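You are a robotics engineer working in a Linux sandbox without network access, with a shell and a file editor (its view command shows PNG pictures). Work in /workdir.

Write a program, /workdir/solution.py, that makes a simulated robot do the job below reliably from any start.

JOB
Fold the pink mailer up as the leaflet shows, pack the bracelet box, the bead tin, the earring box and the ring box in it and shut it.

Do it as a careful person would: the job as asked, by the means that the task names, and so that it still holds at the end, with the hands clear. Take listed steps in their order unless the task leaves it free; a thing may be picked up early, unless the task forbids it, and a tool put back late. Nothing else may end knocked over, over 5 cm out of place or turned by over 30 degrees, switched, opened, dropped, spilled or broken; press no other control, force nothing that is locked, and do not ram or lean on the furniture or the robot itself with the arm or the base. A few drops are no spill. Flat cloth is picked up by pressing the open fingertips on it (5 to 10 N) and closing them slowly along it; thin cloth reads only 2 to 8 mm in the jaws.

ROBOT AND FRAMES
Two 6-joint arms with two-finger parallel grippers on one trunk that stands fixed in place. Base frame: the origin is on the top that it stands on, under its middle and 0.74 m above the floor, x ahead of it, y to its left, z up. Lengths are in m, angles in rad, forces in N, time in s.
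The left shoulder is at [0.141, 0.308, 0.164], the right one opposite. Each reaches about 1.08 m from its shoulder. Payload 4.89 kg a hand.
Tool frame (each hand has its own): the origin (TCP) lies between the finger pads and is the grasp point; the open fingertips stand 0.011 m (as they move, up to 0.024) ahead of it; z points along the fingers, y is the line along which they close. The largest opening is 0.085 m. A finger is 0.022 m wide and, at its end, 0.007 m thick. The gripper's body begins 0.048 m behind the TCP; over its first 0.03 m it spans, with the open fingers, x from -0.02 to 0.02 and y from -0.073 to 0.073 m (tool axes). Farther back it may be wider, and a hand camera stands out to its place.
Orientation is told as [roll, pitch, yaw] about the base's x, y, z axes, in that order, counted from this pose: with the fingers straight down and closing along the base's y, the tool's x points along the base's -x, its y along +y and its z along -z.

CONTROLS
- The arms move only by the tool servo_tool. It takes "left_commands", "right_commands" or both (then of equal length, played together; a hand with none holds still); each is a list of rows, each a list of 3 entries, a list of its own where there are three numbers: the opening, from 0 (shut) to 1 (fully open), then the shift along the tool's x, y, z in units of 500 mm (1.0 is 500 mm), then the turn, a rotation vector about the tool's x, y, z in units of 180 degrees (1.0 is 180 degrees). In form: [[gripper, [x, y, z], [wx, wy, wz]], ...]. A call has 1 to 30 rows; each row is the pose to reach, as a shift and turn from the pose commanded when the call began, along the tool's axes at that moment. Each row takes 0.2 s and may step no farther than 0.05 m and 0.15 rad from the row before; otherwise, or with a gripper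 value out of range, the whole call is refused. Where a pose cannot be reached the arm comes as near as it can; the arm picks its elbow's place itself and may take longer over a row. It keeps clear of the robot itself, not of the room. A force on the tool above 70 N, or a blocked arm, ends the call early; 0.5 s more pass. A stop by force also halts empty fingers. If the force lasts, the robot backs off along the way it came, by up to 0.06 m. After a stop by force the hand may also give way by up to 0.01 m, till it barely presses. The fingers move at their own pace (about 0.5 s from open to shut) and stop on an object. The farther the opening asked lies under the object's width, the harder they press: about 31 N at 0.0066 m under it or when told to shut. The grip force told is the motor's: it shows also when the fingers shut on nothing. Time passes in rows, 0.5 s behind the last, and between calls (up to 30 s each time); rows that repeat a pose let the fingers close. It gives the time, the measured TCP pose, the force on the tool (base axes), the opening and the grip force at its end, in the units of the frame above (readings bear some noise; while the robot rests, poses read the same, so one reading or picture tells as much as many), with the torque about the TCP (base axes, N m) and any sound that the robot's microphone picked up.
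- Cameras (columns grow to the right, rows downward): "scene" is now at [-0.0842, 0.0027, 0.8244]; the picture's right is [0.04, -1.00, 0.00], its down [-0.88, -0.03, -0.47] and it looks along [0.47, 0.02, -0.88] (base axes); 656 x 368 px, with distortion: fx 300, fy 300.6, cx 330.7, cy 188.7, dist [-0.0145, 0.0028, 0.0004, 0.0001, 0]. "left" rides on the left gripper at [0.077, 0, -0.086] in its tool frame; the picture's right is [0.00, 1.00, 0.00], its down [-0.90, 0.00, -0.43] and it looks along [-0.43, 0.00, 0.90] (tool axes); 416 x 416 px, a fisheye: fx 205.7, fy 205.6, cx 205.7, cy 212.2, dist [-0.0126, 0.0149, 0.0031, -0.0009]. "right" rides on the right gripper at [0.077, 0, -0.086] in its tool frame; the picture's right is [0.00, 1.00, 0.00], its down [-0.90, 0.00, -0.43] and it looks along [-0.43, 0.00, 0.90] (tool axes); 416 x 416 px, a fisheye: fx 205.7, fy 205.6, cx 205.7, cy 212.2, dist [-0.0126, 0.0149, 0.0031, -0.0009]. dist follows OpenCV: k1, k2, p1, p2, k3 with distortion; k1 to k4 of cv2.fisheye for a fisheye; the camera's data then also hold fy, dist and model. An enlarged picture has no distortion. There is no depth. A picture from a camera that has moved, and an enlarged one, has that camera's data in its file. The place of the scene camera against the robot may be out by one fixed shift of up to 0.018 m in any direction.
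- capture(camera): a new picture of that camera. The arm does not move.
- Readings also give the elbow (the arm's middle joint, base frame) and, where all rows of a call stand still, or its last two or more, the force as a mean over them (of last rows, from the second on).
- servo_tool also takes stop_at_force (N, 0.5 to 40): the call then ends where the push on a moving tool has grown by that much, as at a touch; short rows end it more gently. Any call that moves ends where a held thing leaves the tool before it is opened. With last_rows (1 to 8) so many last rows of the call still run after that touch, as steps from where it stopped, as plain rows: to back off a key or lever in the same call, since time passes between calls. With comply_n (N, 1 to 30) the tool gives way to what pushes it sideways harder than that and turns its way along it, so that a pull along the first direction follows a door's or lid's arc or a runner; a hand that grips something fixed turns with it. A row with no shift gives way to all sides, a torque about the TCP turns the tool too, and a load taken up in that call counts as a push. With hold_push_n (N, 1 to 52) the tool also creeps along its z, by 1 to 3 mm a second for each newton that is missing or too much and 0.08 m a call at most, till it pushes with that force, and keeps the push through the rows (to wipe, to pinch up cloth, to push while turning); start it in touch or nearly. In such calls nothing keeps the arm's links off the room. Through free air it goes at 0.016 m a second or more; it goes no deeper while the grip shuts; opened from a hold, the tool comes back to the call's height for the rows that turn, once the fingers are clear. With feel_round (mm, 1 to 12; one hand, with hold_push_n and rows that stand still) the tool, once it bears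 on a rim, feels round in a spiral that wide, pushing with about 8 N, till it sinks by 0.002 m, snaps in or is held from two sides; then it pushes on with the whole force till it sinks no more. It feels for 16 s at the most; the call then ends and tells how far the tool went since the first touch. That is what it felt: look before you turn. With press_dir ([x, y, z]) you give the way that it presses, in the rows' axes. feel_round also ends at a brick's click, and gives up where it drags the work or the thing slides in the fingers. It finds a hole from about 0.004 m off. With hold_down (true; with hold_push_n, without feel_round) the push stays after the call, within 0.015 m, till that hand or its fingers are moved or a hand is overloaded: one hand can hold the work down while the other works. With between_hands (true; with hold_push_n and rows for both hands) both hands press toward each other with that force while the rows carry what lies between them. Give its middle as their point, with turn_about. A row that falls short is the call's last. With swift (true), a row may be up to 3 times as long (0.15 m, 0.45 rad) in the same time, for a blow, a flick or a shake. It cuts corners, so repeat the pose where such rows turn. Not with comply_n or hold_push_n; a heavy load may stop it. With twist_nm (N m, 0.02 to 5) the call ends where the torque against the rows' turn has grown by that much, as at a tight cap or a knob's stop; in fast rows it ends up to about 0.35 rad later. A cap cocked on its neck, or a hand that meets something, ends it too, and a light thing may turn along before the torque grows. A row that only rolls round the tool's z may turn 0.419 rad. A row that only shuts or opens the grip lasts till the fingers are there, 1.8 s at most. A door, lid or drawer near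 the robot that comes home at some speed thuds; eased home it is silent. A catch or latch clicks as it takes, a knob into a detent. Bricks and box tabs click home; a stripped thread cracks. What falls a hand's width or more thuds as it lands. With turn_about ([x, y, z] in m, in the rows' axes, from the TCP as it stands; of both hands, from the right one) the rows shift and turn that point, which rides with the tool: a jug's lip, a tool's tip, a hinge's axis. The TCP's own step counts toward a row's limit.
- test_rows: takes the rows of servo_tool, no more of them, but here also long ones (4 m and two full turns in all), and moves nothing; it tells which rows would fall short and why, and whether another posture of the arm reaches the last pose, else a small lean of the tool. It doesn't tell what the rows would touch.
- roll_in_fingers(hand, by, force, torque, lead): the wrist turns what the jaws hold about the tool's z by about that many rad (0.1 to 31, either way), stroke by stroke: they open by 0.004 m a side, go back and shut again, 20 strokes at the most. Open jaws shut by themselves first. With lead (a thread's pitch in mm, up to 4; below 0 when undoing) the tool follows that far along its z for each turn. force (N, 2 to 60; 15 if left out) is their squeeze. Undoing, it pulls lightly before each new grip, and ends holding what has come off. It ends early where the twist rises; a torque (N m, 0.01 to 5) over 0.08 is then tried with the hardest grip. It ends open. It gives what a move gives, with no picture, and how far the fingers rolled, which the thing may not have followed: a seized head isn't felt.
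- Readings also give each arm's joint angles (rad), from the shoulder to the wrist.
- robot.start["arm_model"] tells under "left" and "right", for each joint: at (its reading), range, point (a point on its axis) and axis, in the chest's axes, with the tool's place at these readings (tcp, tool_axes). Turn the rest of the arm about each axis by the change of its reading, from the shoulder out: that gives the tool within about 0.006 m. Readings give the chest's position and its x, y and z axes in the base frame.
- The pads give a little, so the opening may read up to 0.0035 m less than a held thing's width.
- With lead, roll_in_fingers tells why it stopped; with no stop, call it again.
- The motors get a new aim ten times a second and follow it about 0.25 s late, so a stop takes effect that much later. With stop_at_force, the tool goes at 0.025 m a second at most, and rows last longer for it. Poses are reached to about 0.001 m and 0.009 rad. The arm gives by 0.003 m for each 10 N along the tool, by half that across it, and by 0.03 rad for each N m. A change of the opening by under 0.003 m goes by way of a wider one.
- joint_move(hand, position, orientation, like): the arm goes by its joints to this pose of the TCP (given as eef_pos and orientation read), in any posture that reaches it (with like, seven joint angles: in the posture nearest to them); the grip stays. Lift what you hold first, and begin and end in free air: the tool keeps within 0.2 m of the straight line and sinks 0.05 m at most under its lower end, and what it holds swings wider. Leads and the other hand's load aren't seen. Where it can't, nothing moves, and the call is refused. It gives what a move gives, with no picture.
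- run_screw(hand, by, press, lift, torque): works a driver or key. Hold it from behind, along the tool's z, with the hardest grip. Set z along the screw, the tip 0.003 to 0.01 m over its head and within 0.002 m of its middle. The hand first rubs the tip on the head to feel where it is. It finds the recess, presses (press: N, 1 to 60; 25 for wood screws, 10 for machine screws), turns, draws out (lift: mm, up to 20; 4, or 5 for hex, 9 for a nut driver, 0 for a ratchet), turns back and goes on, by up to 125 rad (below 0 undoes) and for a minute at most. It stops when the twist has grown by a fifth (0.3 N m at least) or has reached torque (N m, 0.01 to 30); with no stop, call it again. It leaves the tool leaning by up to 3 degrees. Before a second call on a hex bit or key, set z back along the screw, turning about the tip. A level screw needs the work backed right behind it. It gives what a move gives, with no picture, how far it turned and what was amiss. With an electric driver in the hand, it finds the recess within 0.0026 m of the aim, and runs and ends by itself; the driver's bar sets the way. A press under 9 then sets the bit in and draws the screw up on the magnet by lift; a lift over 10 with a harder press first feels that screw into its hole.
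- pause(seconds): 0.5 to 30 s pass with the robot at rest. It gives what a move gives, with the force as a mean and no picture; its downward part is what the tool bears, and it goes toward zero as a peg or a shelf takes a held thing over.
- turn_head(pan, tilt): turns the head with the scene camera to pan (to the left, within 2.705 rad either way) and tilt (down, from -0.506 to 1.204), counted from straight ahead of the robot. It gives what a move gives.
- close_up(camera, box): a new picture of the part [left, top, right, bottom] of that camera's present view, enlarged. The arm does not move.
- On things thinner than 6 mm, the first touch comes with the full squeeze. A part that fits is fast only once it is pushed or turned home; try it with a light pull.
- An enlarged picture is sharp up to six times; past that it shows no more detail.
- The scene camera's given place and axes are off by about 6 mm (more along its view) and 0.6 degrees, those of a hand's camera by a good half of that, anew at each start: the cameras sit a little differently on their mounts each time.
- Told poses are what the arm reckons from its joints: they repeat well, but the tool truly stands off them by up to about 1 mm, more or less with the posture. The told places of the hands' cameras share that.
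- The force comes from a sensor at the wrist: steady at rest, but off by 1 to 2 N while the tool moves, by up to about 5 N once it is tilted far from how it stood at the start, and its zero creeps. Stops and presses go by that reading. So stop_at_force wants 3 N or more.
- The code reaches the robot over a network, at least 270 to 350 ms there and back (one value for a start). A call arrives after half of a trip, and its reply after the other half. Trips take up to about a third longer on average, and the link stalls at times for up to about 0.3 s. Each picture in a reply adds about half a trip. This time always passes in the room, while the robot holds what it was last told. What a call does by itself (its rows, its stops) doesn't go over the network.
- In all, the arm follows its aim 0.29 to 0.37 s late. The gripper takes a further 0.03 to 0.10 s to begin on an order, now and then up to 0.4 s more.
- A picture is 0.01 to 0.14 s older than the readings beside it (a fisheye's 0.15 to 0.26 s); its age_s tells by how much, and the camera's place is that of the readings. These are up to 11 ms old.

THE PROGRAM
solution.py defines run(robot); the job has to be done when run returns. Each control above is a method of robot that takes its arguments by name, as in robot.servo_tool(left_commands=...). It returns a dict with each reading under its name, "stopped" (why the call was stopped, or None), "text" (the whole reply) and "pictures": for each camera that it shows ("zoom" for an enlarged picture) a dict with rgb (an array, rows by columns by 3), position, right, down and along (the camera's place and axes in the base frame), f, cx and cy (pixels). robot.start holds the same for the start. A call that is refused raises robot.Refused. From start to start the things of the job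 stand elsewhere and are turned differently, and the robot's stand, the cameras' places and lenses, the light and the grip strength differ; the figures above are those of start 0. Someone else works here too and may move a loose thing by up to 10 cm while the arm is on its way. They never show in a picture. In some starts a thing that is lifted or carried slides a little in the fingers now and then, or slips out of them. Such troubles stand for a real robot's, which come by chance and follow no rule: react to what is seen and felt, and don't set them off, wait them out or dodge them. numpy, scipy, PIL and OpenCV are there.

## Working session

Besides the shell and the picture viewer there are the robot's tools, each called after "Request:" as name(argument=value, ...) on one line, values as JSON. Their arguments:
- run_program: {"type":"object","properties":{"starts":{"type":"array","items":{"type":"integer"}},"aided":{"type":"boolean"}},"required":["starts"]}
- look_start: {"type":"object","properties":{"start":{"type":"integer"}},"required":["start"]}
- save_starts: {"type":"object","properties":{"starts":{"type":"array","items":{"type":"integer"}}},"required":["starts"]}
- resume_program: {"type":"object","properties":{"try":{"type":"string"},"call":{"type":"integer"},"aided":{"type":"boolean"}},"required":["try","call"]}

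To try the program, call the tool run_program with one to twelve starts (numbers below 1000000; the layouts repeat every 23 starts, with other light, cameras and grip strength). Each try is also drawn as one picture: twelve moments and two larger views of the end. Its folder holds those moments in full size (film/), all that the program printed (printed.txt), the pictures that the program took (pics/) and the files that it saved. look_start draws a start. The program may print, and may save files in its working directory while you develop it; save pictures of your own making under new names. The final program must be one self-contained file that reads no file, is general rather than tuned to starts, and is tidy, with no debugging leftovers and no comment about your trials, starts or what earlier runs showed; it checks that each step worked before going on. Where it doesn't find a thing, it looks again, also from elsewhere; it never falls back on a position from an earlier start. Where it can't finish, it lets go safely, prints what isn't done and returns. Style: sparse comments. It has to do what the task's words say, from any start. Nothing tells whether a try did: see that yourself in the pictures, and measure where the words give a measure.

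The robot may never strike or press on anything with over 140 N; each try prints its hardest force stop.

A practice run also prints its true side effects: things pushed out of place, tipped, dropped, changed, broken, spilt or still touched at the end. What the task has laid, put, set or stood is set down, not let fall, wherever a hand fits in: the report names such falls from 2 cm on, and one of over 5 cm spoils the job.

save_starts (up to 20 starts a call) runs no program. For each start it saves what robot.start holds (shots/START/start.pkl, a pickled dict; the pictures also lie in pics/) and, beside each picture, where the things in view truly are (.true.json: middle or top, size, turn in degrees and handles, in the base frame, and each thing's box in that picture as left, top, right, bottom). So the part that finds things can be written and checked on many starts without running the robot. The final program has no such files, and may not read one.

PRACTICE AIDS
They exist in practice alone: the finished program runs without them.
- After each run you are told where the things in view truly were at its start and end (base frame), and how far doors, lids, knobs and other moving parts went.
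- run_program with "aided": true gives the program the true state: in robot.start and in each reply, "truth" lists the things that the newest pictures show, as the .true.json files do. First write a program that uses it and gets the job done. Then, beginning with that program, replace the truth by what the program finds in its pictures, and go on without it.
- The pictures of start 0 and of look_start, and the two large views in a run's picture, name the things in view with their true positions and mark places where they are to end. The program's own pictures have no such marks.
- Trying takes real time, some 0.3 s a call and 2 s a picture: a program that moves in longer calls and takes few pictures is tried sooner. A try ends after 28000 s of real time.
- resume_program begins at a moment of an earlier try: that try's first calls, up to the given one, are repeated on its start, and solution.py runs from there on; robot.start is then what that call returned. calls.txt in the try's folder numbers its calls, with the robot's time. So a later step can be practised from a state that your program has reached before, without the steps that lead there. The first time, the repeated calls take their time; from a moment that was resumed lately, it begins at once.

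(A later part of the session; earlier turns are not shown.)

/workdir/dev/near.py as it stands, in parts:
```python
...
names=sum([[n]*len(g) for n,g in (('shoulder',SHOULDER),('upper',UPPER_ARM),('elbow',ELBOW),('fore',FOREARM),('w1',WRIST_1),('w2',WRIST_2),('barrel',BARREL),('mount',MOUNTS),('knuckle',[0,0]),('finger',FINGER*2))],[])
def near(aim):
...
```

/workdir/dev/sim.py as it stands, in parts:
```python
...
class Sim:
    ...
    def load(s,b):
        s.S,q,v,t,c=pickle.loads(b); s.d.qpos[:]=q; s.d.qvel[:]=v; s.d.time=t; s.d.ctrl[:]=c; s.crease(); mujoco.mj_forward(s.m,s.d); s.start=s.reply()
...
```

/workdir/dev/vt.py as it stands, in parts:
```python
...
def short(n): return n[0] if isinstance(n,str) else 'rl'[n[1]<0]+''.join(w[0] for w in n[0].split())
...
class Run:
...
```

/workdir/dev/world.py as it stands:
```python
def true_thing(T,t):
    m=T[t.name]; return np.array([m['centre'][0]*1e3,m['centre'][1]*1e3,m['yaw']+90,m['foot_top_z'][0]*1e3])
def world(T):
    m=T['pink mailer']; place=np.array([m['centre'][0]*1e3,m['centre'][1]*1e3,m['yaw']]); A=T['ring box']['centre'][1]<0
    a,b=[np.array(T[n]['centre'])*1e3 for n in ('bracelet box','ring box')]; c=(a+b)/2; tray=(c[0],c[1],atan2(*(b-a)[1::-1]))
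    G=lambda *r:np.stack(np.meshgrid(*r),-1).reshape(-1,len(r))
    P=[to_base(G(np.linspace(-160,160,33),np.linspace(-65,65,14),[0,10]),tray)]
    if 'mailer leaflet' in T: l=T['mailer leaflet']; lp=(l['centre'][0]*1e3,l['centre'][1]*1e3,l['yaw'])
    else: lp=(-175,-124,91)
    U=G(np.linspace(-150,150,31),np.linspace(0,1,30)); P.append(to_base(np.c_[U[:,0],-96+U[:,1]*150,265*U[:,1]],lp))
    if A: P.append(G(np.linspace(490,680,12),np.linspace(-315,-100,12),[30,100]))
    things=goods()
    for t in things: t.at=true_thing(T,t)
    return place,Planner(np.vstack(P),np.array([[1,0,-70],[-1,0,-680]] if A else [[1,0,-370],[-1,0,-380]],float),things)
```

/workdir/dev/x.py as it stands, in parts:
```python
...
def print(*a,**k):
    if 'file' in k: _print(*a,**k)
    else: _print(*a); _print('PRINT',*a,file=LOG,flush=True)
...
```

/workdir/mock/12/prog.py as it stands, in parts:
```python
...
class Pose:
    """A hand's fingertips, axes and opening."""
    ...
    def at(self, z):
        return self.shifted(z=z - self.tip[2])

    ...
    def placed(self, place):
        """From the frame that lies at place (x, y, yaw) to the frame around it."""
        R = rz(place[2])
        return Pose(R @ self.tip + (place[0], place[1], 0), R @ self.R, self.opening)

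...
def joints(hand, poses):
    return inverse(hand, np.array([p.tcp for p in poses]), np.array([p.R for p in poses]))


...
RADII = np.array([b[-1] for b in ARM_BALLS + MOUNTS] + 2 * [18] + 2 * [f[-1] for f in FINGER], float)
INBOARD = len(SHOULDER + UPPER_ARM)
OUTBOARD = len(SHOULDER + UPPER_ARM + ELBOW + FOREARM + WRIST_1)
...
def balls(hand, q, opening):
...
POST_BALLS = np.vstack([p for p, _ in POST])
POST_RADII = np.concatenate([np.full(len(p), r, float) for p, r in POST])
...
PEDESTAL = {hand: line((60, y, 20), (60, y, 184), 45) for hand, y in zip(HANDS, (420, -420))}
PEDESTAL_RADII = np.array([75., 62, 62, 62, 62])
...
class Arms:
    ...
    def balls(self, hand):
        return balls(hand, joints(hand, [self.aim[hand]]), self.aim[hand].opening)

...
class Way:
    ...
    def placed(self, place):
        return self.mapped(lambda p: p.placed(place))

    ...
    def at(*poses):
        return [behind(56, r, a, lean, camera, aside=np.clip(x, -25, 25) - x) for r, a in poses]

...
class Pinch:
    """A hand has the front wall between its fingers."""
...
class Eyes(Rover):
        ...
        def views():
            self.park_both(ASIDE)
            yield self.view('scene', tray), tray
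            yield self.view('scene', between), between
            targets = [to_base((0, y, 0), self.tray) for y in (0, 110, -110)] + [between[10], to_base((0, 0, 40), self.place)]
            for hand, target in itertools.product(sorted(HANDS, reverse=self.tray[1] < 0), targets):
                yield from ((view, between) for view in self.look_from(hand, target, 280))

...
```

```bash
cd /workdir && cat > dev/n2.py <<'E'
from near import *
def selfnear(h,p):
    q=joints(h,[p]); B=balls(h,q,p.opening)[0]
    d=np.linalg.norm(B[OUTBOARD-5:,None]-B[None,:INBOARD],axis=-1)-RADII[OUTBOARD-5:,None]-RADII[:INBOARD]
    i,j=divmod(d.argmin(),INBOARD); out='q %s self %s-%s %.0f'%(q[0],names[i+OUTBOARD-5],names[j],d[i,j])
    for nm,pts,rr in (('post',POST_BALLS,POST_RADII),('ped',PEDESTAL[h],PEDESTAL_RADII)):
        d=np.linalg.norm(B[:,None]-pts[None],axis=-1)-RADII[:,None]-rr
        if nm!='post': d[:OUTBOARD-5]=999
        i,j=divmod(d.argmin(),len(pts)); out+=' | %s %s%d %.0f %s %s'%(nm,names[i],i,d[i,j],B[i],pts[j])
    return out
for place,tips in (((272.0,-174.8,-68.5),[(29.8,-77.2,96.4),(30.1,-69.7,68.6),(30,-62,40),(30,-60,28)]),((281,-180.9,-70.7),[(30.5,-70.8,67.1),(30.5,-68.9,64.1)])):
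    g=Pinch(30,0,0)
    for t in tips:
        print(t,selfnear('right',Pose(t,g.at(79).R,34).placed(place)))
R=Run('039_start24')
for n in (431,434): print(n); near(R.views[n]['aim'])
E
dev/py dev/n2.py; grep -n 'CARRY\|CHOOSE' runs/039_start8/log.txt | cut -c1-120 | sed -n 8,12p; python3 - <<'E'
import pickle
s=pickle.load(open('/workdir/shots/0/start.pkl','rb')); print(s['arm_model']['right'])
E
```

```text
(29.8, -77.2, 96.4) q [ 16.5 -51.1 154.8 114.7  89.1 -94.9] self knuckle-shoulder 56 | post shoulder2 181 [  15.1 -268.5  164. ] [  4.5   0.  172.4] | ped w121 58 [ 111.7 -418.2  337.8] [  60. -420.  184.]
(30.1, -69.7, 68.6) q [ 16.7 -45.6 158.3 123.7  89.1 -94.8] self w2-upper 33 | post shoulder2 181 [  14.7 -268.6  164. ] [  4.5   0.  172.4] | ped w121 35 [ 119.2 -415.9  310. ] [  60. -420.  184.]
(30, -62, 40) q [ 16.9 -37.4 161.6 135.2  89.1 -94.5] self w2-upper 10 | post shoulder2 181 [  14.  -268.8  164. ] [  4.5   0.  172.4] | ped w121 14 [ 127.1 -413.2  281.4] [  60. -420.  184.]
(30, -60, 28) q [ 17.  -33.5 162.9 140.4  89.1 -94.4] self w2-upper 1 | post shoulder2 181 [  13.9 -268.9  164. ] [  4.5   0.  172.4] | ped w121 6 [ 129.1 -412.5  269.4] [  60. -420.  184.]
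(30.5, -70.8, 67.1) q [ 15.1 -45.2 158.5 124.3  89.2 -94.1] self w2-upper 32 | post shoulder2 180 [  18.9 -267.4  164. ] [  4.5   0.  172.4] | ped w121 34 [ 120.  -417.3  308.4] [  60. -420.  184.]
(30.5, -68.9, 64.1) q [ 15.1 -44.  158.8 125.7  89.2 -94.1] self w2-upper 30 | post shoulder2 180 [  18.7 -267.5  164. ] [  4.5   0.  172.4] | ped w121 32 [ 121.9 -416.7  305.4] [  60. -420.  184.]
431
   arms elbow 10 barrel 29 86 [252.3 286.4 519.7] [175.2 173.9 396.1]
   arms elbow 10 barrel 30 107 [252.3 286.4 519.7] [178.9 172.1 366.4]
   arms fore 13 barrel 29 114 [195.6 309.8 535.4] [175.2 173.9 396.1]
   arms elbow 10 w2 28 126 [252.3 286.4 519.7] [162.2 138.  376.5]
   left [-138.6  -33.2  108.    74.9   90.    -8.6] own [62.]
      post fore 13 339 [195.6 309.8 535.4] [-62.8   0.  486.2]
      pedL finger 42 254 [-59.9 662.9 368. ] [ 60. 420. 184.]
      pedR w1 21 928 [-58.  506.7 622.1] [  60. -420.  184.]
   right [ 66.   19.9  98.6 118.2  98.   92. ] own [62.]
      post w2 26 107 [128.   61.3 376.9] [-31.7   0.  341.4]
      pedL mount 36 150 [124.8 198.5 220.6] [ 60. 420. 184.]
      pedR w2 26 419 [128.   61.3 376.9] [  60. -420.  184.]
434
   arms elbow 10 barrel 29 33 [141.3 201.1 520.1] [175.2 173.9 396.1]
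   arms elbow 11 barrel 29 35 [199.6 215.3 520.1] [175.2 173.9 396.1]
   arms upper 8 barrel 29 37 [235.5 283.1 432.1] [175.2 173.9 396.1]
   arms upper 9 barrel 29 39 [242.  256.6 474. ] [175.2 173.9 396.1]
   left [-103.7  -33.1  108.    74.7   89.9   -8.4] own [62.]
      post elbow 10 205 [141.3 201.1 520.1] [-62.8   0.  486.2]
      pedL finger 42 254 [100.9 687.7 367.7] [ 60. 420. 184.]
      pedR w1 21 970 [ 12.6 559.2 622.2] [  60. -420.  184.]
   right [ 66.   19.9  98.6 118.2  98.   92. ] own [62.]
      post w2 26 107 [128.   61.3 376.9] [-31.7   0.  341.4]
      pedL mount 36 150 [124.8 198.5 220.6] [ 60. 420. 184.]
      pedR w2 26 419 [128.   61.3 376.9] [  60. -420.  184.]
126:CHOOSE 139 t363/1067/56 right front ear room 25 ('right', 2, 4, 'Press')
142:CHOOSE 161 t428/1229/60 left back ear room -20 None
143:CARRY 161 t428/1235/64 left 8 7 [ 247.6 -152.6   -7.2] -> [ 280.6 -172.6  -70.7]
153:CHOOSE 171 t456/1293/65 left back ear room 17 ('left', 0, 2, 'Pinch')
166:CHOOSE 183 t480/1350/67 left back ear room 17 ('left', 0, 2, 'Pinch')
{'at': [0.46216, 0.32132, 0.0, 1.25821, 1.58144, 1.57307, 0.46094], 'range': [[-2.96706, 2.96706], [-1.65806, 1.95477], [0.0, 0.0], [0.03491, 2.86234], [-1.15192, 4.76475], [-2.96706, 2.96706], [-3.05433, 3.05433]], 'point': [[0.06, -0.42, 0.0], [-0.0015, -0.2965, 0.0], [-0.0015, -0.2965, 0.0], [0.177, -0.3539, 0.4033], [0.5278, -0.1791, 0.3999], [0.4712, -0.0654, 0.3999], [0.561, -0.0209, 0.3001]], 'axis': [[0.0, 0.0, 1.0], [-0.4459, 0.8951, 0.0], [0.0, 0.0, 0.0], [-0.4459, 0.8951, 0.0], [0.4459, -0.8951, 0.0], [-0.8951, -0.4459, -0.002], [0.0028, -0.0011, -1.0]], 'slides': [False, False, False, False, False, False, False], 'tcp': [0.5614, -0.0211, 0.1581], 'tool_axes': [[-1.0, -0.0014, -0.0028], [-0.0013, 1.0, -0.0011], [0.0028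, -0.0011, -1.0]]}
```

View /workdir/runs/039_start48/film.png

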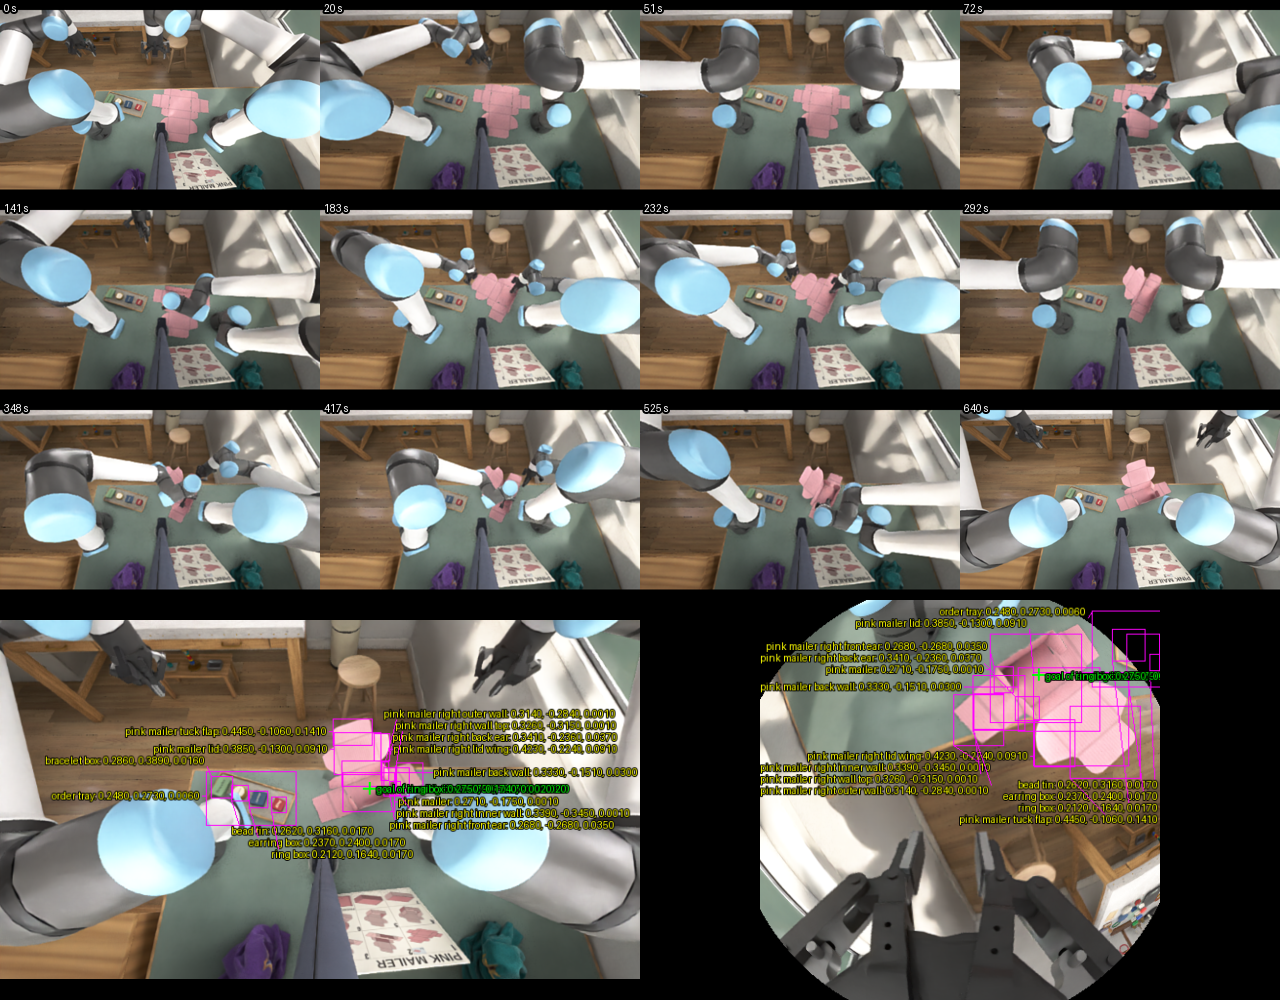

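```bash
cd /workdir && for s in 24 56 32 74 23 35; do echo "== $s"; awk '/CHOOSE.*back wall room/{c++; print; next} /CHOOSE/{c=0} c>=1' runs/039_start$s/log.txt | grep -v 'travel\|CONFIRM\|confirm\|map \|CARRY\|take_wall\|grip \| carry\|LOCATE' | awk '/feel_edge/{last=$0; next} {if(last)print last; last=""; print}' | cut -c1-130 | grep -v 'let_go' | awk '/CHOOSE/{k=0} {k++} k<=9'; done
```

```text
== 24
CHOOSE 49 t122/372/10 back wall room 1 ('right', 0, 13, 'Press')
CHOOSE 59 t159/504/27 back wall room 10 ('right', 0, 8, 'Press')
  66 t177/545/27 hold_down [-0 0 1 0]  | l[ 36.2 -16.2  10.4] F[0.6 0.4 1.8] w0
  67 t178/547/27 hold_down [-0 0 1 0]  | l[ 34.8 -14.6   4.3] F[ 0.8 -1.1  6.1] w0
  69 t182/554/27 follow [-0 0 1 0]  | r[ -1.2 280.2   0.7] F[ 1.5 -1.1 15.7] w53
  70 t184/558/27 feel_table [-0 0 1 0]  | r[ -1.6 280.1   0.4] F[ 3.5 -1.8 28.1] w55
  72 t188/568/27 feel_edge [-1 1 1 0]  | r[ -2.  293.7  -0.4] F[  3.5 -12.1  29.4] w55
  74 t192/578/28 follow [-0 2 1 0]  | l[ 34.6 -13.1   3.7] F[-2.1  2.2 18.1] w0 r[  1.6 291.   33.9] F[-0.5 -1.1  0.9] w52
    > stopped in row 6 (right hand): the held thing left the tool; the commanded pose is now the measured one
  74 t192/578/28 follow [-0 2 1 0]  | l[ 34.6 -13.1   3.7] F[-2.1  2.2 18.1] w0 r[  1.6 291.   33.9] F[-0.5 -1.1  0.9] w52
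CHOOSE 86 t221/666/29 back wall room 10 ('right', 0, 8, 'Press')
  91 t230/687/29 hold_down [-0 0 1 0]  | l[ 35.2 -15.7   4.8] F[1.1 1.  2.1] w0
  92 t232/690/29 hold_down [-0 0 1 0]  | l[ 35.2 -15.6   3.4] F[ 0.5 -8.6 24.5] w0
  94 t236/698/29 follow [-1 1 1 0]  | r[  0.  283.6   4.2] F[-0.2 -0.2  1.2] w52
  95 t238/702/29 feel_table [0 2 1 0]  | r[  0.8 283.7   1.2] F[3.7 0.7 8.6] w53
  97 t240/707/29 feel_edge [0 2 1 0]  | l[ 35.1 -14.7   3.6] F[ 1.3 -3.8 21. ] w0 r[ -1.2 300.7   0.9] F[ 0.5 -0.7  0.1] w51
    > stopped in row 3 (right hand): the held thing left the tool; the commanded pose is now the measured one
  101 t245/714/29 feel_edge [0 2 1 0]  | r[ -1.3 297.2   0.9] F[0.  1.  0.1] w51
  102 t249/726/29 follow [0 2 1 0] t=5 b=4 l=9 | r[  0.2 287.6  36.1] F[-1.2  3.1  0.1] w51
== 56
CHOOSE 57 t139/418/9 back wall room -20 None
CHOOSE 68 t176/515/23 back wall room 10 ('right', 0, 8, 'Press')
  75 t195/559/23 hold_down [1 1 1 0]  | l[ 36.6 -15.2  10.8] F[ 0.  -0.6 -0.3] w0
  76 t196/562/23 hold_down [1 1 1 0]  | l[ 35.2 -13.8   4.5] F[ 0.9 -0.7  3.9] w0
  78 t200/570/23 follow [2 2 1 0]  | r[  1.4 280.    1.7] F[ 3.6 -0.7 14.6] w52
  79 t202/574/23 feel_table [2 2 1 0]  | r[  0.9 279.7   1.1] F[ 4.8 -2.5 28.9] w54
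  82 t206/588/23 feel_edge [2 3 1 0]  | l[ 35.  -11.9   3.5] F[ 0.1 -0.2 22.8] w0 r[ -0.9 306.8   0. ] F[ 1.4 -1.9  3.1] w51
    > stopped in row 4 (right hand): the held thing left the tool; the commanded pose is now the measured one
  83 t208/591/23 feel_edge [2 3 1 0]  | r[ -0.9 306.8   0. ] F[ 1.1 -0.3 -0.1] w51
  84 t212/598/23 follow [1 2 1 0]  | r[  0.3 296.4  35.4] F[ 0.6  1.6 -0.1] w51
CHOOSE 96 t242/675/24 back wall room 10 ('right', 0, 8, 'Press')
  101 t251/692/25 hold_down [1 1 1 0]  | l[ 34.7 -16.4   4.6] F[ 1.  -0.2  2.3] w0
  102 t252/694/25 hold_down [1 2 1 0]  | l[ 34.6 -16.2   3.6] F[-0.1 -9.  25.9] w0
  104 t256/702/25 follow [1 2 1 0]  | r[ -0.4 283.7   4.9] F[ 0.4 -0.   0.4] w51
  105 t258/705/25 feel_table [1 2 1 0]  | r[ -1.  283.2   1.6] F[ 0.9 -1.2  7.8] w51
  108 t262/712/25 feel_edge [1 2 1 0]  | r[ -0.9 299.4   0.2] F[0.3 1.1 0.2] w51
  109 t266/719/25 follow [1 2 1 0] t=4 b=5 l=8 | r[  0.2 289.5  36.3] F[-0.   5.7  0.3] w51
  110 t269/726/25 follow [1 2 1 0] b=35 l=14 | r[  1.4 221.4 148.7] F[ 1.3  2.2 -0.6] w51
  111 t272/733/25 follow [1 2 1 0] b=63 l=12 | r[  0.9 133.4 196.3] F[ 0.8  1.9 -0.1] w51
== 32
CHOOSE 57 t138/436/11 back wall room -15 ('right', 6, 0, 'Press')
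VISION BAD angle ('front ear', -1)
CHOOSE 68 t180/586/31 back wall room 6 ('right', 0, 8, 'Press')
  75 t200/631/32 hold_down [-1 1 1 -0]  | l[ 36.7 -15.5  10.9] F[ 0.4 -0.4  1.1] w0
  76 t201/634/32 hold_down [-1 1 1 -0]  | l[ 35.4 -13.6   4.4] F[-0.6  0.2  5.8] w0
  78 t205/642/32 follow [-1 1 1 -0]  | r[ -0.  280.8   1.3] F[ 2.1  2.7 18.2] w52
  79 t207/646/32 feel_table [-1 1 1 -0]  | r[ -0.4 280.6   0.8] F[ 3.   0.1 30.9] w54
  81 t210/656/32 feel_edge [-1 2 1 -0]  | r[ -0.7 294.2   0.5] F[  2.8 -11.   29.4] w54
  83 t215/667/32 follow [-2 2 1 1]  | l[ 35.2 -11.7   3.5] F[-1.6  2.7 23. ] w0 r[  0.8 290.5  34.3] F[ 0.6 -0.3 -0.7] w52
    > stopped in row 6 (right hand): the held thing left the tool; the commanded pose is now the measured one
  83 t215/667/32 follow [-2 2 1 1]  | l[ 35.2 -11.7   3.5] F[-1.6  2.7 23. ] w0 r[  0.8 290.5  34.3] F[ 0.6 -0.3 -0.7] w52
CHOOSE 95 t244/755/33 back wall room 6 ('right', 4, 8, 'Press')
  100 t254/780/33 hold_down [-1 2 1 -1]  | l[ 35.3 -16.    4.1] F[-0.1 -1.1  4.8] w0
  101 t255/782/33 hold_down [-1 2 1 -1]  | l[ 35.4 -15.9   3.3] F[ 1.9 -7.  27.8] w0
  103 t259/791/33 follow [-1 2 1 0]  | r[ 24.3 282.8   4.9] F[-0.4  0.7 -0.4] w52
  104 t260/793/33 feel_table [-1 2 1 0]  | r[ 24.3 282.7   1.6] F[1.4 0.6 8.8] w52
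  108 t266/802/33 feel_edge [-1 2 1 0]  | r[ 24.9 298.7   0. ] F[0.4 3.2 0.7] w51
  109 t269/808/33 follow [-1 2 1 0] t=3 l=8 b=6 | r[ 25.7 288.9  36.5] F[ 1.8  4.8 -0.1] w52
  110 t273/815/33 follow [-1 2 1 0] t=5 l=14 b=35 | r[ 26.  220.7 148.5] F[ 0.3  0.9 -0.6] w52
  111 t275/821/33 follow [-1 2 1 0] l=12 b=63 | r[ 25.  133.1 196.8] F[ 0.7  0.4 -0.6] w52
== 74
CHOOSE 72 t158/510/11 back wall room -16 ('right', 0, 5, 'Press')
CHOOSE 82 t211/684/52 back wall room 10 ('right', 0, 14, 'Press')
  88 t227/721/52 hold_down [1 1 1 -0]  | l[-35.9 -15.4  11. ] F[-0.4  0.1 -0.7] w0
  89 t229/723/52 hold_down [1 1 1 -0]  | l[-35.2 -14.2   4. ] F[-0.1 -1.   4. ] w0
  91 t232/730/52 follow [1 1 1 -0]  | r[  0.3 281.9   1. ] F[ 2.6  1.5 19.3] w54
  92 t234/736/52 feel_table [1 1 1 -0]  | r[ -0.4 281.9   0.7] F[ 3.3  3.2 34.2] w55
  94 t238/745/52 feel_edge [1 3 1 -0]  | r[ -0.9 295.4   0.3] F[  2.1 -10.4  30.3] w55
  96 t242/754/52 follow [1 3 1 -0]  | l[-34.8 -12.4   3.6] F[-0.1  1.1 21.7] w0 r[  0.9 290.6  34.1] F[ 1.   1.1 -0.3] w50
    > stopped in row 6 (right hand): the held thing left the tool; the commanded pose is now the measured one
  96 t242/754/52 follow [1 3 1 -0]  | l[-34.8 -12.4   3.6] F[-0.1  1.1 21.7] w0 r[  0.9 290.6  34.1] F[ 1.   1.1 -0.3] w50
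CHOOSE 108 t272/826/53 back wall room 10 ('right', 0, 14, 'Press')
  113 t281/844/54 hold_down [1 1 1 -0]  | l[-34.5 -16.6   4.4] F[ 0.3 -1.1  2.2] w0
  114 t282/847/54 hold_down [-0 2 1 -0]  | l[-34.6 -16.    3.2] F[-0.4 -9.7 26.7] w0
  116 t286/855/54 follow [-0 2 1 -0]  | r[ -0.  282.6   4.4] F[-0.   0.6  0.3] w50
  117 t287/857/54 feel_table [-0 2 1 -0]  | r[ -0.6 282.7   1.5] F[1.7 0.8 9.5] w51
  121 t293/868/54 feel_edge [-0 2 1 -0]  | r[ -0.6 298.9   0.1] F[-1.   3.4  0.2] w51
  122 t297/875/54 follow [-0 2 1 -0] t=3 l=7 b=6 | r[  0.7 288.8  34.7] F[ 1.1  1.6 -0.4] w50
  123 t300/880/54 follow [-0 2 1 -0] t=5 l=14 b=36 | r[  0.8 220.9 148.5] F[ 1.5  1.8 -0.6] w50
  124 t302/885/54 follow [-0 2 1 -0] l=12 b=63 | r[  0.6 133.6 196.5] F[0.9 1.9 0.2] w50
== 23
CHOOSE 45 t106/334/9 back wall room -20 None
CHOOSE 56 t152/510/34 back wall room 25 ('right', 13, 8, 'Press')
  61 t165/540/34 hold_down [1 -0 1 0]  | l[ 36.7 -16.   11.2] F[-0.7 -1.6  0.5] w0
  62 t166/542/34 hold_down [2 1 1 0]  | l[ 35.  -14.2   4.3] F[-0.1 -3.2  4.6] w0
  64 t170/549/34 follow [1 1 1 0]  | r[-24.4 283.4   1.7] F[2.1 1.5 8.1] w52
  65 t171/553/34 feel_table [1 1 1 0]  | r[-24.8 283.2   1.1] F[ 4.4  1.7 23.1] w54
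  67 t174/562/34 feel_edge [1 1 1 0]  | l[ 34.4 -13.3   3.5] F[ 4.3 -4.6 22.5] w0 r[-24.2 299.8  -0. ] F[ 0.6 -0.9  1.7] w51
    > stopped in row 4 (right hand): the held thing left the tool; the commanded pose is now the measured one
  69 t176/567/34 feel_edge [1 1 1 0]  | r[-24.3 298.5   0.2] F[0.5 2.2 0.4] w51
  70 t180/576/34 follow [1 1 1 0] b=5 l=8 t=4 | r[-26.  289.   35.9] F[-0.1  3.8 -0.4] w51
== 35
CHOOSE 43 t104/324/7 back wall room -12 ('right', 1, 0, 'Press')
CHOOSE 55 t157/501/32 back wall room 19 ('left', 5, 8, 'Press')
  60 t168/530/32 hold_down [-1 -0 1 1]  | r[ 39.  -16.9   4.6] F[ 0.5 -1.9  1.4] w0
  61 t170/533/32 hold_down [-1 -0 1 1]  | r[ 38.8 -16.6   3.8] F[ 0.3 -8.6 24.2] w0
  63 t174/543/32 follow [-1 -0 1 1]  | l[-24.8 283.3   5.4] F[0.7 0.4 0.4] w52
  64 t175/546/32 feel_table [-1 -0 1 1]  | l[-24.5 283.3   1.5] F[-1.1  0.3  7.7] w52
  69 t182/560/32 feel_edge [-1 1 1 1]  | l[-24.9 297.6   0.1] F[-0.3  1.4  0.6] w52
  70 t185/571/32 follow [-2 0 1 1] b=5 l=8 t=3 | l[-26.  287.8  36.2] F[ 0.7 -0.7 -1.2] w52
  71 t189/578/32 follow [-2 0 1 1] b=35 l=14 t=5 | l[-26.3 219.5 148.9] F[ 0.2 -1.3 -1.3] w52
  72 t191/583/32 follow [-1 1 1 1] b=63 l=12 | l[-24.9 132.1 197.3] F[ 1.1 -0.9 -1.3] w52
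```

```bash
cd /workdir && for s in 60 56 35; do echo "== $s"; awk '/CHOOSE.*inner wall room/{c++; if(c<=1)print; next} /CHOOSE/{if(c)c=9} c==1' runs/039_start$s/log.txt | grep -v 'CONFIRM\|confirm\|map \|CARRY\|take_wall\|grip \| carry\|LOCATE' | cut -c1-150 | head -19; done
```

```text
== 60
CHOOSE 235 t579/1686/64 left inner wall room 18 ('left', 0, 1, 'Brace')
  236 t584/1691/64 travel [-0 1 1 0]  | r[ 94.5  43.7 118.1] F[-0.3  0.6  0.1] w0
  237 t588/1699/64 travel [-0 1 1 0] ro=40 | l[-261.1   -0.6   85.9] F[ 0.1 -0.   0.9] w50
  240 t591/1720/64 brace [0 1 1 1]  | r[82.8 58.  69.9] F[-0.5  1.1  0.7] w0
  241 t595/1730/64 brace [0 1 1 1] b=92 | r[82.9 34.4 60. ] F[-0.6 -0.8  7.1] w0
  242 t597/1736/64 follow [4 2 1 1] ro=38 rbe=94 lo=36 lt=12 li=12 | l[-187.7   -0.5   40. ] F[-2.1  0.7  3.7] w50
  243 t599/1744/64 follow [4 2 1 1] lo=84 lt=7 li=5 | l[-118.    -0.2   72.3] F[-0.5  0.1  0.5] w50
  244 t602/1753/64 follow [4 2 1 2] rbe=97 lfe=90 lo=90 lt=71 li=19 | l[-69.2  -0.7  55.5] F[-1.6  0.4  3.4] w43
  245 t604/1758/64 follow [4 2 1 2] lt=91 li=38 | l[-69.5  -0.   37. ] F[ 0.5 -0.4  3.2] w37
  246 t608/1773/64 follow [1 1 1 1] rbe=91 lt=76 li=105 | l[-83.1   0.3  14.5] F[0.8 0.9 0.7] w6
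  247 t610/1780/64 follow [1 1 1 1]  | l[-83.1   0.3  14.4] F[-8.6  0.9 35.4] w6
  248 t611/1785/64 follow [1 1 1 1] li=103 | l[-83.9   0.3  11.5] F[ 0.4 -1.   0.5] w22
  249 t613/1789/64 follow [1 1 1 1]  | l[-83.7   0.2  36.5] F[ 0.3 -0.4  0.4] w22
  250 t614/1792/64 follow [1 2 1 1]  | l[-69.8   0.3  36.7] F[ 0.2 -0.3  1.2] w36
  251 t618/1807/64 follow [0 1 1 1]  | l[-83.7   0.5  14.9] F[2.2 1.6 0.8] w6
  252 t621/1816/64 follow [0 1 1 1]  | l[-83.7   0.4  14.1] F[-9.5 -1.8 35.8] w6
  253 t622/1820/64 follow [0 1 1 1]  | l[-83.9  -0.2  11. ] F[-0.3 -0.9  0.6] w22
  254 t623/1824/64 follow [0 1 1 1]  | l[-83.6  -0.3  36.4] F[ 0.3 -0.5  0.6] w22
  255 t625/1828/64 follow [0 1 1 1]  | l[-69.8   0.   37.3] F[-0.1 -0.2  1. ] w36
== 56
CHOOSE 270 t639/1813/54 left inner wall room 9 ('left', 0, 0, 'Brace')
  271 t644/1816/54 travel [-0 1 1 -0]  | r[ 90.6  47.1 120.8] F[ 0.8 -0.7 -0.3] w0
  272 t647/1821/54 travel [-0 1 1 -0] b=69 | l[-260.1    0.7   93.7] F[-0.8 -0.1 -1.3] w50
  275 t650/1842/55 brace [-0 1 1 -0]  | r[82.4 56.2 71.2] F[0.8 0.  0.2] w0
  276 t654/1849/55 brace [-0 1 1 -0] b=86 | r[81.8 33.9 61. ] F[ 0.4 -1.9  5.2] w0
  277 t656/1855/55 follow [-0 2 1 -0] lo=47 | l[-187.     0.6   47.1] F[-1.3  0.3 -1.4] w50
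  278 t658/1861/55 follow [-0 2 4 -0]2 rbe=91 lbe=89 lo=84 lt=6 li=6 | l[-116.9    0.1   80.7] F[-1.4 -0.5 -2.7] w50
  279 t661/1867/55 follow [2 1 1 1] rbe=89 lo=90 lfe=95 lt=63 li=14 | l[-68.7   0.3  63.5] F[-2.5 -0.2 -0.3] w42
  280 t663/1873/55 follow [2 1 1 2] li=52 | l[-68.7  -0.1  46.1] F[-0.1 -0.1  1. ] w36
  281 t668/1883/55 follow [1 1 2 1]1 lfe=90 lt=58 li=121 | l[-82.4   1.2  23.5] F[-0.4  1.4 -2.2] w6
  282 t670/1888/55 follow [1 1 1 1]  | l[-82.6   1.2  22.3] F[-1.8 -6.4 32.4] w6
  283 t671/1892/55 follow [-2 3 3 1]1 rbe=87 lt=53 li=114 | l[-82.1  -0.   19.9] F[ 0.1  0.7 -2.2] w22
  284 t672/1896/55 follow [-6 6 8 -0]5 ro=38 lt=49 li=110 | l[-82.7   0.   44.8] F[ 0.7 -0.2 -1.8] w22
  285 t674/1900/55 follow [-1 6 5 -0]3 rbe=93 ro=36 lt=41 li=86 | l[-68.2   0.3  45.4] F[-1.5 -0.9 -1.3] w36
  286 t678/1912/55 follow [1 7 2 -0] rbe=90 lt=55 li=125 | l[-82.3   0.6  23.2] F[-0.1 -0.6 -0.9] w6
  287 t680/1918/55 follow [1 8 1 -0]  | l[-82.2   1.   22.2] F[ 2.1 -7.6 32.4] w6
  288 t682/1923/55 follow [-2 8 5 -0]2 rbe=89 lt=52 li=116 | l[-82.   -0.5  19.9] F[ 0.4  0.3 -1.6] w22
  289 t684/1926/55 follow [-11 9 16 -0]10 lt=49 li=111 | l[-82.6   0.4  45.3] F[-0.1  0.2 -2.3] w22
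  290 t685/1931/55 follow [0 10 7 -0]4 lo=86 lt=39 li=93 | l[-68.3   0.4  45.1] F[-0.7 -0.4 -2.1] w36
== 35
CHOOSE 299 t667/1860/64 left inner wall room 6 ('left', 0, 0, 'Brace')
  300 t672/1864/64 travel [-0 -0 1 1]  | r[ 91.8  46.2 118.5] F[ 1.  -0.3 -1.8] w0
  301 t675/1870/64 travel [-0 -0 1 1] ro=36 | l[-260.2   -0.6   85.9] F[ 1.1 -0.3 -0.6] w50
  304 t678/1887/64 brace [-0 -0 1 1]  | r[83.3 57.  68.4] F[ 1.7 -0.9 -1.1] w0
  305 t682/1894/64 brace [-1 0 2 -0]1 b=91 | r[83.6 33.7 59.5] F[ 0.7 -3.3  6.7] w0
  306 t684/1899/64 follow [3 2 1 -0] rbe=92 lo=34 lt=13 li=13 | l[-187.8   -0.4   39.6] F[-2.1 -0.1  2.6] w50
  307 t686/1906/64 follow [3 2 1 -0] lo=84 lt=8 li=6 | l[-117.3    0.    72.3] F[ 0.1 -0.1 -0.8] w50
  308 t689/1912/64 follow [3 2 1 1] lfe=90 lo=90 lt=64 lbe=90 li=28 | l[-68.3  -0.3  55.2] F[-0.8 -1.2  0.9] w42
  309 t690/1916/64 follow [3 2 1 1] lt=70 li=59 | l[-68.9  -0.3  37.5] F[ 0.4 -0.3  1.7] w37
  310 t695/1928/64 follow [2 2 1 -0] lt=68 li=112 | l[-82.1  -0.1  15. ] F[ 4.   1.2 -0.2] w6
  311 t697/1934/64 follow [2 2 1 -0]  | l[-82.3  -0.1  14.1] F[-8.4  1.9 34.1] w6
  312 t698/1938/64 follow [2 2 3 -0]1 rbe=94 lt=63 li=110 | l[-82.8  -0.8  10.9] F[ 0.4 -0.4 -0.7] w22
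  313 t700/1942/64 follow [2 2 5 -0]2 rbe=97 lt=58 | l[-82.4  -0.6  35.9] F[ 1.  -0.3 -1. ] w22
  314 t701/1946/64 follow [1 2 1 -0] rbe=92 lo=87 lt=50 li=81 | l[-69.2  -0.6  36.5] F[-0.4 -0.4  0.3] w37
  315 t705/1960/64 follow [1 2 2 -0] lo=90 lt=60 li=120 | l[-82.1  -0.4  14.6] F[ 3.8  0.8 -0.2] w6
  316 t707/1966/64 follow [1 2 1 -0]  | l[-82.1  -0.4  13.6] F[-9.5 -0.8 32. ] w6
  317 t709/1973/64 follow [2 2 5 -0]3 rbe=97 lt=58 li=115 | l[-82.7  -0.2  10.9] F[ 0.   0.1 -1.1] w22
  318 t710/1977/64 follow [1 2 7 -0]4 rbe=100 lt=55 | l[-82.8   0.   36.4] F[ 0.7  0.1 -1.1] w22
  319 t712/1981/64 follow [1 2 2 -0] rbe=93 lo=87 lt=48 li=83 | l[-69.5   0.   37.1] F[-0.5  0.2 -0.1] w36
```

```bash
cd /workdir && for s in 23 74 8 24; do echo "== $s"; awk '/CHOOSE.*inner wall room/{c=1; k=0; print; next} /CHOOSE/{c=0} c==1{k++; if(k<24)print}' runs/039_start$s/log.txt | grep -v 'CONFIRM\|confirm\|map \|CARRY\|take_wall\|grip \| carry\|LOCATE\|travel\|let_go\|VISION' | cut -c1-135 | sed 's/ t[0-9]*\/[0-9]*\/[0-9]* / /' | awk '/CHOOSE/{k=0} {k++} k<=12'; done
```

```text
== 23
CHOOSE 232 left inner wall room 9 ('left', 0, 0, 'Brace')
  237 brace [-1 -0 1 -0]  | r[83.1 57.1 69.7] F[0.3 0.6 0. ] w0
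  238 brace [-1 -0 2 -0] b=91 | r[83.5 33.8 59.7] F[-0.6 -0.3  5.1] w0
  239 follow [1 0 1 -0] lo=49 rbe=91 | l[-187.     1.1   47.4] F[-3.2  1.4  0.4] w50
  240 follow [1 0 1 -0] lo=87 lt=4 li=3 | l[-116.9    1.2   81.3] F[-3.3  1.6  0. ] w50
  241 follow [2 -0 1 1] lfe=90 lo=90 lt=66 li=10 lbe=90 rbe=93 | l[-68.3   1.   63. ] F[-3.3  1.7  1.1] w42
  242 follow [2 -0 1 1] lt=96 li=20 | l[-68.9   1.1  44.8] F[-1.5  1.4  1.3] w34
  243 follow [2 -0 1 -0] lt=75 li=106 | l[-82.3   1.2  23.3] F[ 2.2  0.8 -0.3] w6
  244 follow [2 -0 1 -0] lt=88 li=93 | l[-81.9   1.2  17.9] F[-3.4  0.5 25.3] w6
    > heard: click, click
  245 follow [2 -0 1 -0]  | l[-82.8   1.   19.3] F[-0.   0.5 -0.1] w22
  246 follow [2 -0 1 -0]  | l[-82.4   1.2  99.6] F[-0.2  0.2 -0.5] w22
CHOOSE 250 right inner wall room 8 ('right', 0, 0, 'Pinch')
  257 follow [-1 1 1 0] ro=48 | r[187.8   0.2  47. ] F[ 0.2  0.2 -0.2] w50
  258 follow [-1 1 1 0] ro=87 rt=4 ri=3 | r[117.7  -0.1  81.1] F[ 0.1  1.2 -0.1] w50
  259 follow [-1 1 1 0] rfe=90 ro=90 rt=66 ri=11 rbe=90 | r[69.4  0.4 63.7] F[1.1 1.1 0.9] w42
  260 follow [-1 1 1 0] rt=101 | r[69.6  0.5 45.9] F[-0.4  0.4  1.1] w36
  261 follow [-1 1 1 0] rt=73 ri=108 | r[83.   0.5 24.5] F[-0.2  0.4  4.5] w6
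  262 follow [-1 1 1 0] rt=92 ri=88 | r[82.9  1.8 15.6] F[-1.2 -2.9 20.8] w6
    > heard: click, click
  263 follow [-1 1 1 0]  | r[83.3  0.  19.8] F[-0.2  0.9 -0.4] w22
  264 follow [-1 1 1 0]  | r[ 83.4   0.3 100.2] F[-0.2 -0.3 -0.1] w22
== 74
CHOOSE 297 left inner wall room 8 ('left', 0, 0, 'Brace')
  302 brace [0 0 1 0]  | r[83.3 57.8 68.4] F[ 0.9 -0.1  0.6] w0
  303 brace [0 0 1 0] b=92 rbe=89 | r[82.9 34.5 58.9] F[0.8 1.2 5.4] w0
  304 follow [0 0 1 -1] lo=34 lt=15 li=15 | l[-186.7   -0.3   41. ] F[-3.1 -0.9  1.8] w50
  305 follow [0 0 1 -1] lo=86 lt=8 li=5 | l[-116.    -0.4   74.6] F[-0.6 -0.1 -0.9] w50
  306 follow [0 0 1 -1] lo=89 lt=74 li=15 | l[-67.2  -0.8  56.3] F[-0.1 -0.3  0.2] w42
  307 follow [0 0 1 -1] lt=96 li=26 rbe=91 | l[-67.9  -0.5  38.9] F[-1.1  0.1  0.9] w36
  308 follow [2 1 1 0] lt=73 li=108 rbe=96 | l[-81.4  -0.2  16.3] F[2.8 1.3 0.3] w6
  309 follow [2 1 1 0] lt=83 li=98 | l[-81.7   0.8   8.7] F[ 2.6 -0.4 22.1] w6
  310 follow [2 1 1 0] lt=84 li=95 | l[-82.1  -1.1  13.5] F[ 0.  -0.3 -0.2] w22
  311 follow [2 1 1 0]  | l[-82.2  -0.7  37.7] F[-0.4  0.1 -0.7] w22
  312 follow [2 1 1 0]  | l[-68.2  -0.6  38.2] F[-1.  -0.4 -0.9] w36
CHOOSE 320 right inner wall room 7 ('right', 0, 4, 'Rest')
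  325 hold_down [1 0 1 -0]  | l[-94.7  -8.7  60.3] F[-0.3 -0.  -0.6] w49
  326 hold_down [1 0 1 -0]  | l[-93.2  -7.7  59. ] F[-1.2 -2.  17.1] w52
  328 follow [1 0 1 -0] ro=46 rt=6 ri=5 | r[187.2  -0.1  47.6] F[4.  0.5 2.4] w50
  329 follow [1 0 1 -0] ro=89 rt=4 ri=3 rfe=89 | r[117.    0.4  81.1] F[ 2.5 -0.1  0.4] w50
  330 follow [1 0 1 -0] rbe=90 ro=90 rt=67 ri=11 | r[68.9  0.3 62.6] F[ 2.9 -0.3  2.1] w42
  331 follow [1 0 1 -0] rt=101 | r[69.9 -0.  45.7] F[ 4.3 -0.8  3.1] w36
  332 follow [1 1 1 -0] rt=73 ri=107 | r[84.8 -0.1 24.1] F[ 3.3 -0.6  4. ] w6
  333 follow [1 1 1 -0] rt=88 ri=92 | r[84.6  0.3 16.2] F[11.1  1.6 21.9] w6
    > heard: click, click
  334 follow [1 1 1 -0]  | r[83.   0.1 19.3] F[-0.2 -0.7 -0.5] w22
  335 follow [1 1 1 -0]  | r[ 83.3  -0.  100. ] F[-0.2 -0.2 -0.3] w22
== 8
CHOOSE 261 left inner wall room 15 ('left', 0, 0, 'Brace')
  266 brace [1 -2 1 -0]  | r[83.6 57.7 69.7] F[ 0.7 -0.4 -0.3] w0
  267 brace [1 -1 2 -0] b=91 | r[83.4 34.  59.9] F[-0.3 -1.6  5.9] w0
  268 follow [1 -1 2 -0] lo=48 | l[-187.4    0.1   47.6] F[-0.8  1.3 -0.7] w50
  269 follow [2 0 1 -0] lo=86 lt=4 li=3 | l[-118.2    0.3   81.6] F[-0.1  0.9 -0.6] w50
  270 follow [3 -0 1 -0] lfe=90 rbe=94 lo=90 lbe=90 lt=65 li=11 | l[-69.6  -0.   63.1] F[-0.9  1.2  1.1] w42
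  271 follow [3 -0 1 -0] lo=88 lt=95 li=20 | l[-69.8   0.2  45.9] F[-0.1  1.2  1.7] w36
  272 follow [2 0 1 -0] lo=90 lt=72 li=108 | l[-82.3   0.2  24.4] F[3.  2.4 2.4] w6
  273 follow [2 0 1 -0]  | l[-82.2   0.2  24.2] F[-6.6 -0.3 39.3] w6
  274 follow [2 0 1 -0] lt=76 li=104 | l[-83.8  -0.3  20.3] F[ 0.1  0.6 -0.5] w22
  275 follow [2 0 1 -0]  | l[-83.7  -0.2  45. ] F[-0.3  0.5 -0.7] w22
  276 follow [2 0 1 -0]  | l[-69.3   0.3  45.7] F[ 0.2  1.2 -0.4] w36
CHOOSE 289 left inner wall room 14 ('left', 0, 0, 'Brace')
  294 brace [1 -1 1 0]  | r[84.1 38.3 67.3] F[-0.  -0.1  0.5] w0
  295 brace [1 -1 1 0]  | r[83.9 35.4 59.8] F[0.8 0.7 6.9] w0
  296 follow [1 -1 1 0]  | l[-188.1    0.3   46.5] F[-0.   1.6 -0.3] w50
  297 follow [1 -1 1 0]  | l[-118.5    0.1   81.2] F[ 0.1  0.9 -0.6] w50
  298 follow [1 -1 1 0]  | l[-69.6   0.   62.9] F[-0.3  0.7 -0.2] w42
  299 follow [1 -1 1 0]  | l[-69.7  -0.1  45.4] F[-0.   0.8  0.3] w36
  300 follow [1 -1 2 0]  | l[-82.8   0.4  23.3] F[2.8 1.5 0.3] w6
  301 follow [1 -1 1 0] rbe=90 lt=91 li=89 | l[-83.1   0.5  17.8] F[-1.2 -1.  22.1] w6
    > heard: click, click
  302 follow [1 -1 1 0]  | l[-84.1   0.2  19.9] F[ 1.2  0.7 -0.3] w22
  303 follow [1 -1 1 0]  | l[-83.9   0.4  99.7] F[ 0.2 -0.1 -0.4] w22
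CHOOSE 307 right inner wall room 14 ('right', 0, 4, 'Rest')
  312 hold_down [1 -1 1 -0]  | l[-96.4  -8.3  67.5] F[0.3 0.5 0.5] w50
  313 hold_down [1 -1 1 -0]  | l[-93.8  -8.1  59.9] F[-0.2  0.9 -0.3] w50
  315 follow [3 -0 1 -0] ro=47 rt=6 ri=5 | r[188.6   0.   48.5] F[ 2.8 -0.1  3.5] w50
  316 follow [3 -0 1 -0] rfe=90 ro=89 rt=4 ri=3 | r[118.   -0.2  81.8] F[1.1 0.2 0.2] w50
  317 follow [3 -0 1 -0] rt=67 ri=11 | r[69.6 -0.4 63.5] F[ 2.2 -1.3  1.6] w42
  319 follow [3 -0 1 -0] rt=100 ri=8 rbe=92 | l[-90.9  -7.9  59.1] F[-3.5  0.1 15.6] w51 r[71.3  1.  47.1] F[ 5.3 -0.5  4.
    > stopped in row 3 (right hand): the held thing left the tool; the commanded pose is now the measured one
  319 follow [3 -0 1 -0]  | l[-90.9  -7.9  59.1] F[-3.5  0.1 15.6] w51 r[71.3  1.  47.1] F[ 5.3 -0.5  4.7] w37
  320 follow [2 -0 1 -0] rt=72 ri=108 rbe=90 | r[85.4  1.6 28. ] F[ 5.   2.7 11.3] w6
  321 follow [2 -0 1 -0] rt=91 ri=90 | r[85.6  2.8 19.8] F[ 3.3 -3.9 32.6] w6
    > heard: click, click
== 24
CHOOSE 279 right inner wall room 20 ('right', 0, 0, 'Brace')
  284 brace [0 0 1 -0]  | l[-82.9  56.8  69.5] F[ 0.3 -0.2  1.4] w0
  285 brace [0 0 1 -0] b=92 | l[-83.2  33.4  59. ] F[ 0.8 -1.   4.4] w0
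  286 follow [0 0 1 -0] ro=48 | r[187.5  -0.2  47.1] F[-0.6 -0.5  1.2] w50
  287 follow [0 0 1 -0] ro=86 rt=5 ri=4 rfe=89 | r[117.3  -0.5  81.3] F[-0.7 -0.1  1.3] w50
  288 follow [-1 0 1 -0] lbe=92 rbe=90 ro=90 rt=64 ri=12 | r[68.9 -0.2 63. ] F[-0.5 -0.1  1.5] w42
  289 follow [-1 0 1 -0] ro=88 rt=94 ri=19 | r[69.5  0.1 45.9] F[-1.2 -0.9  0.8] w36
  290 follow [0 0 1 -0] ro=90 rt=72 ri=108 | r[82.6  0.2 24.6] F[-3.8  0.3  3.9] w6
  291 follow [0 0 1 -0] lbe=90 rt=89 ri=91 | r[82.9  1.1 17.8] F[-3.1 -2.9 22.1] w6
    > heard: click, click
  292 follow [0 0 1 -0]  | r[82.8 -0.4 19.6] F[-0.6 -0.2  0. ] w22
  293 follow [0 0 1 -0]  | r[ 82.9  -0.3 100.2] F[-0.1  1.1  0.4] w22
CHOOSE 297 left inner wall room -20 None
CHOOSE 313 left inner wall room 22 ('left', 0, 4, 'Rest')
  319 hold_down [-1 -0 1 0]  | r[96.7 -8.6 68. ] F[-0.7 -0.6  0.5] w50
  320 hold_down [-1 -0 1 0]  | r[93.2 -7.9 60.6] F[-1.3 -0.4  1.3] w50
  322 follow [-1 1 1 0] lo=48 lt=3 | l[-188.7   -0.3   46.1] F[-3.5 -0.4  2.8] w50
  323 follow [-2 0 1 0] lo=88 li=3 lfe=89 | l[-118.4    0.4   80.3] F[-1.4  0.3 -0.6] w50
  324 follow [-2 0 1 0] lo=90 lt=68 li=11 | l[-70.3   0.2  62.5] F[-1.3  0.6  0.2] w42
  325 follow [-2 0 1 0] lt=102 | l[-70.5   0.8  45.3] F[-4.1 -0.4  3.9] w35
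  326 follow [-2 0 1 0] lt=74 li=106 | l[-85.2   0.4  24.2] F[-5.7 -0.1  7.2] w6
  327 follow [-2 0 1 0] lt=90 li=90 | l[-85.1   1.2  16.9] F[-6.2 -3.9 29.6] w6
    > heard: click, click
  328 follow [-2 0 1 0]  | l[-83.5  -0.7  19. ] F[-0.3  0.2 -0.5] w22
  329 follow [-2 0 1 0]  | l[-84.    0.1  98.9] F[-0.3 -0.3 -0.1] w22
```

```bash
cd /workdir && cat > dev/ang.py <<'E'
"""true angles at each locate"""
from vt import *
keys=sys.argv[1].split(',')
for name in sys.argv[2:]:
    R=Run(name); out=name[4:]+':'
    for f in R.fits:
        if f['tag']!='locate': continue
        a={short(k):v for k,v in f['angles'].items()}
        out+=' %s[%s]'%(''.join(w[0] for w in f['task'][0].split()) if f['task'] else 'C',' '.join('%.0f'%a.get(k,0) for k in keys))
        if f['task'] and 'inner' in f['task'][0]: break
    print(out)
E
dev/py dev/ang.py f,b 039_start{23,24,35,56,60,74,8,48,73}
```

```text
start23: fw[88 0] C[88 0] bw[87 78] rfe[88 77] lbe[88 69] lfe[88 69] C[88 70] rbe[88 74] low[88 69] row[88 69] liw[88 92]
start24: fw[88 0] C[85 -0] bw[85 0] bw[85 78] C[87 76] rbe[87 70] rfe[87 70] C[88 69] lbe[88 71] lfe[88 71] row[88 71] C[88 71] low[88 71] riw[88 92]
start35: fw[87 0] C[87 -0] bw[87 77] rbe[87 70] rfe[77 70] lfe[78 70] C[79 69] lbe[82 70] low[82 70] row[82 70] row[82 70] row[82 69] row[82 69] row[82 69] liw[84 79]
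start56: C[0 -0] fw[87 0] C[88 -0] bw[87 0] bw[87 78] C[87 77] rbe[87 70] rfe[86 70] C[86 70] lbe[86 72] lfe[78 72] low[78 71] row[78 71] liw[81 81]
start60: fw[87 0] C[87 -0] bw[87 77] rbe[87 69] rfe[78 69] lfe[80 69] C[82 69] lbe[84 70] low[84 70] row[84 70] liw[85 91]
start74: C[0 -0] fw[33 -0] fw[88 -0] C[88 -0] bw[87 0] bw[87 79] rfe[88 78] lfe[88 77] C[88 76] rbe[88 73] C[88 73] lbe[88 72] low[88 71] C[88 70] row[88 70] liw[88 92]
start8: fw[87 0] C[87 -0] bw[87 78] rbe[87 71] rfe[87 70] rfe[87 70] rfe[79 70] C[80 70] lbe[80 70] lbe[85 70] lfe[86 70] low[88 69] row[88 68] liw[88 91]
start48: fw[87 0] C[87 -0] bw[87 0] bw[87 78] rbe[87 71] rfe[87 71] rfe[77 71] lfe[78 71] C[79 70] lbe[79 70] lbe[79 70] lbe[79 70] lbe[79 70] lbe[79 70]
start73: fw[87 0] C[88 -0] bw[87 100] rbe[87 57] rfe[78 57] lfe[78 57] C[79 57] lbe[79 57] lbe[79 57] lbe[79 57] lbe[79 57] lbe[79 57]
```

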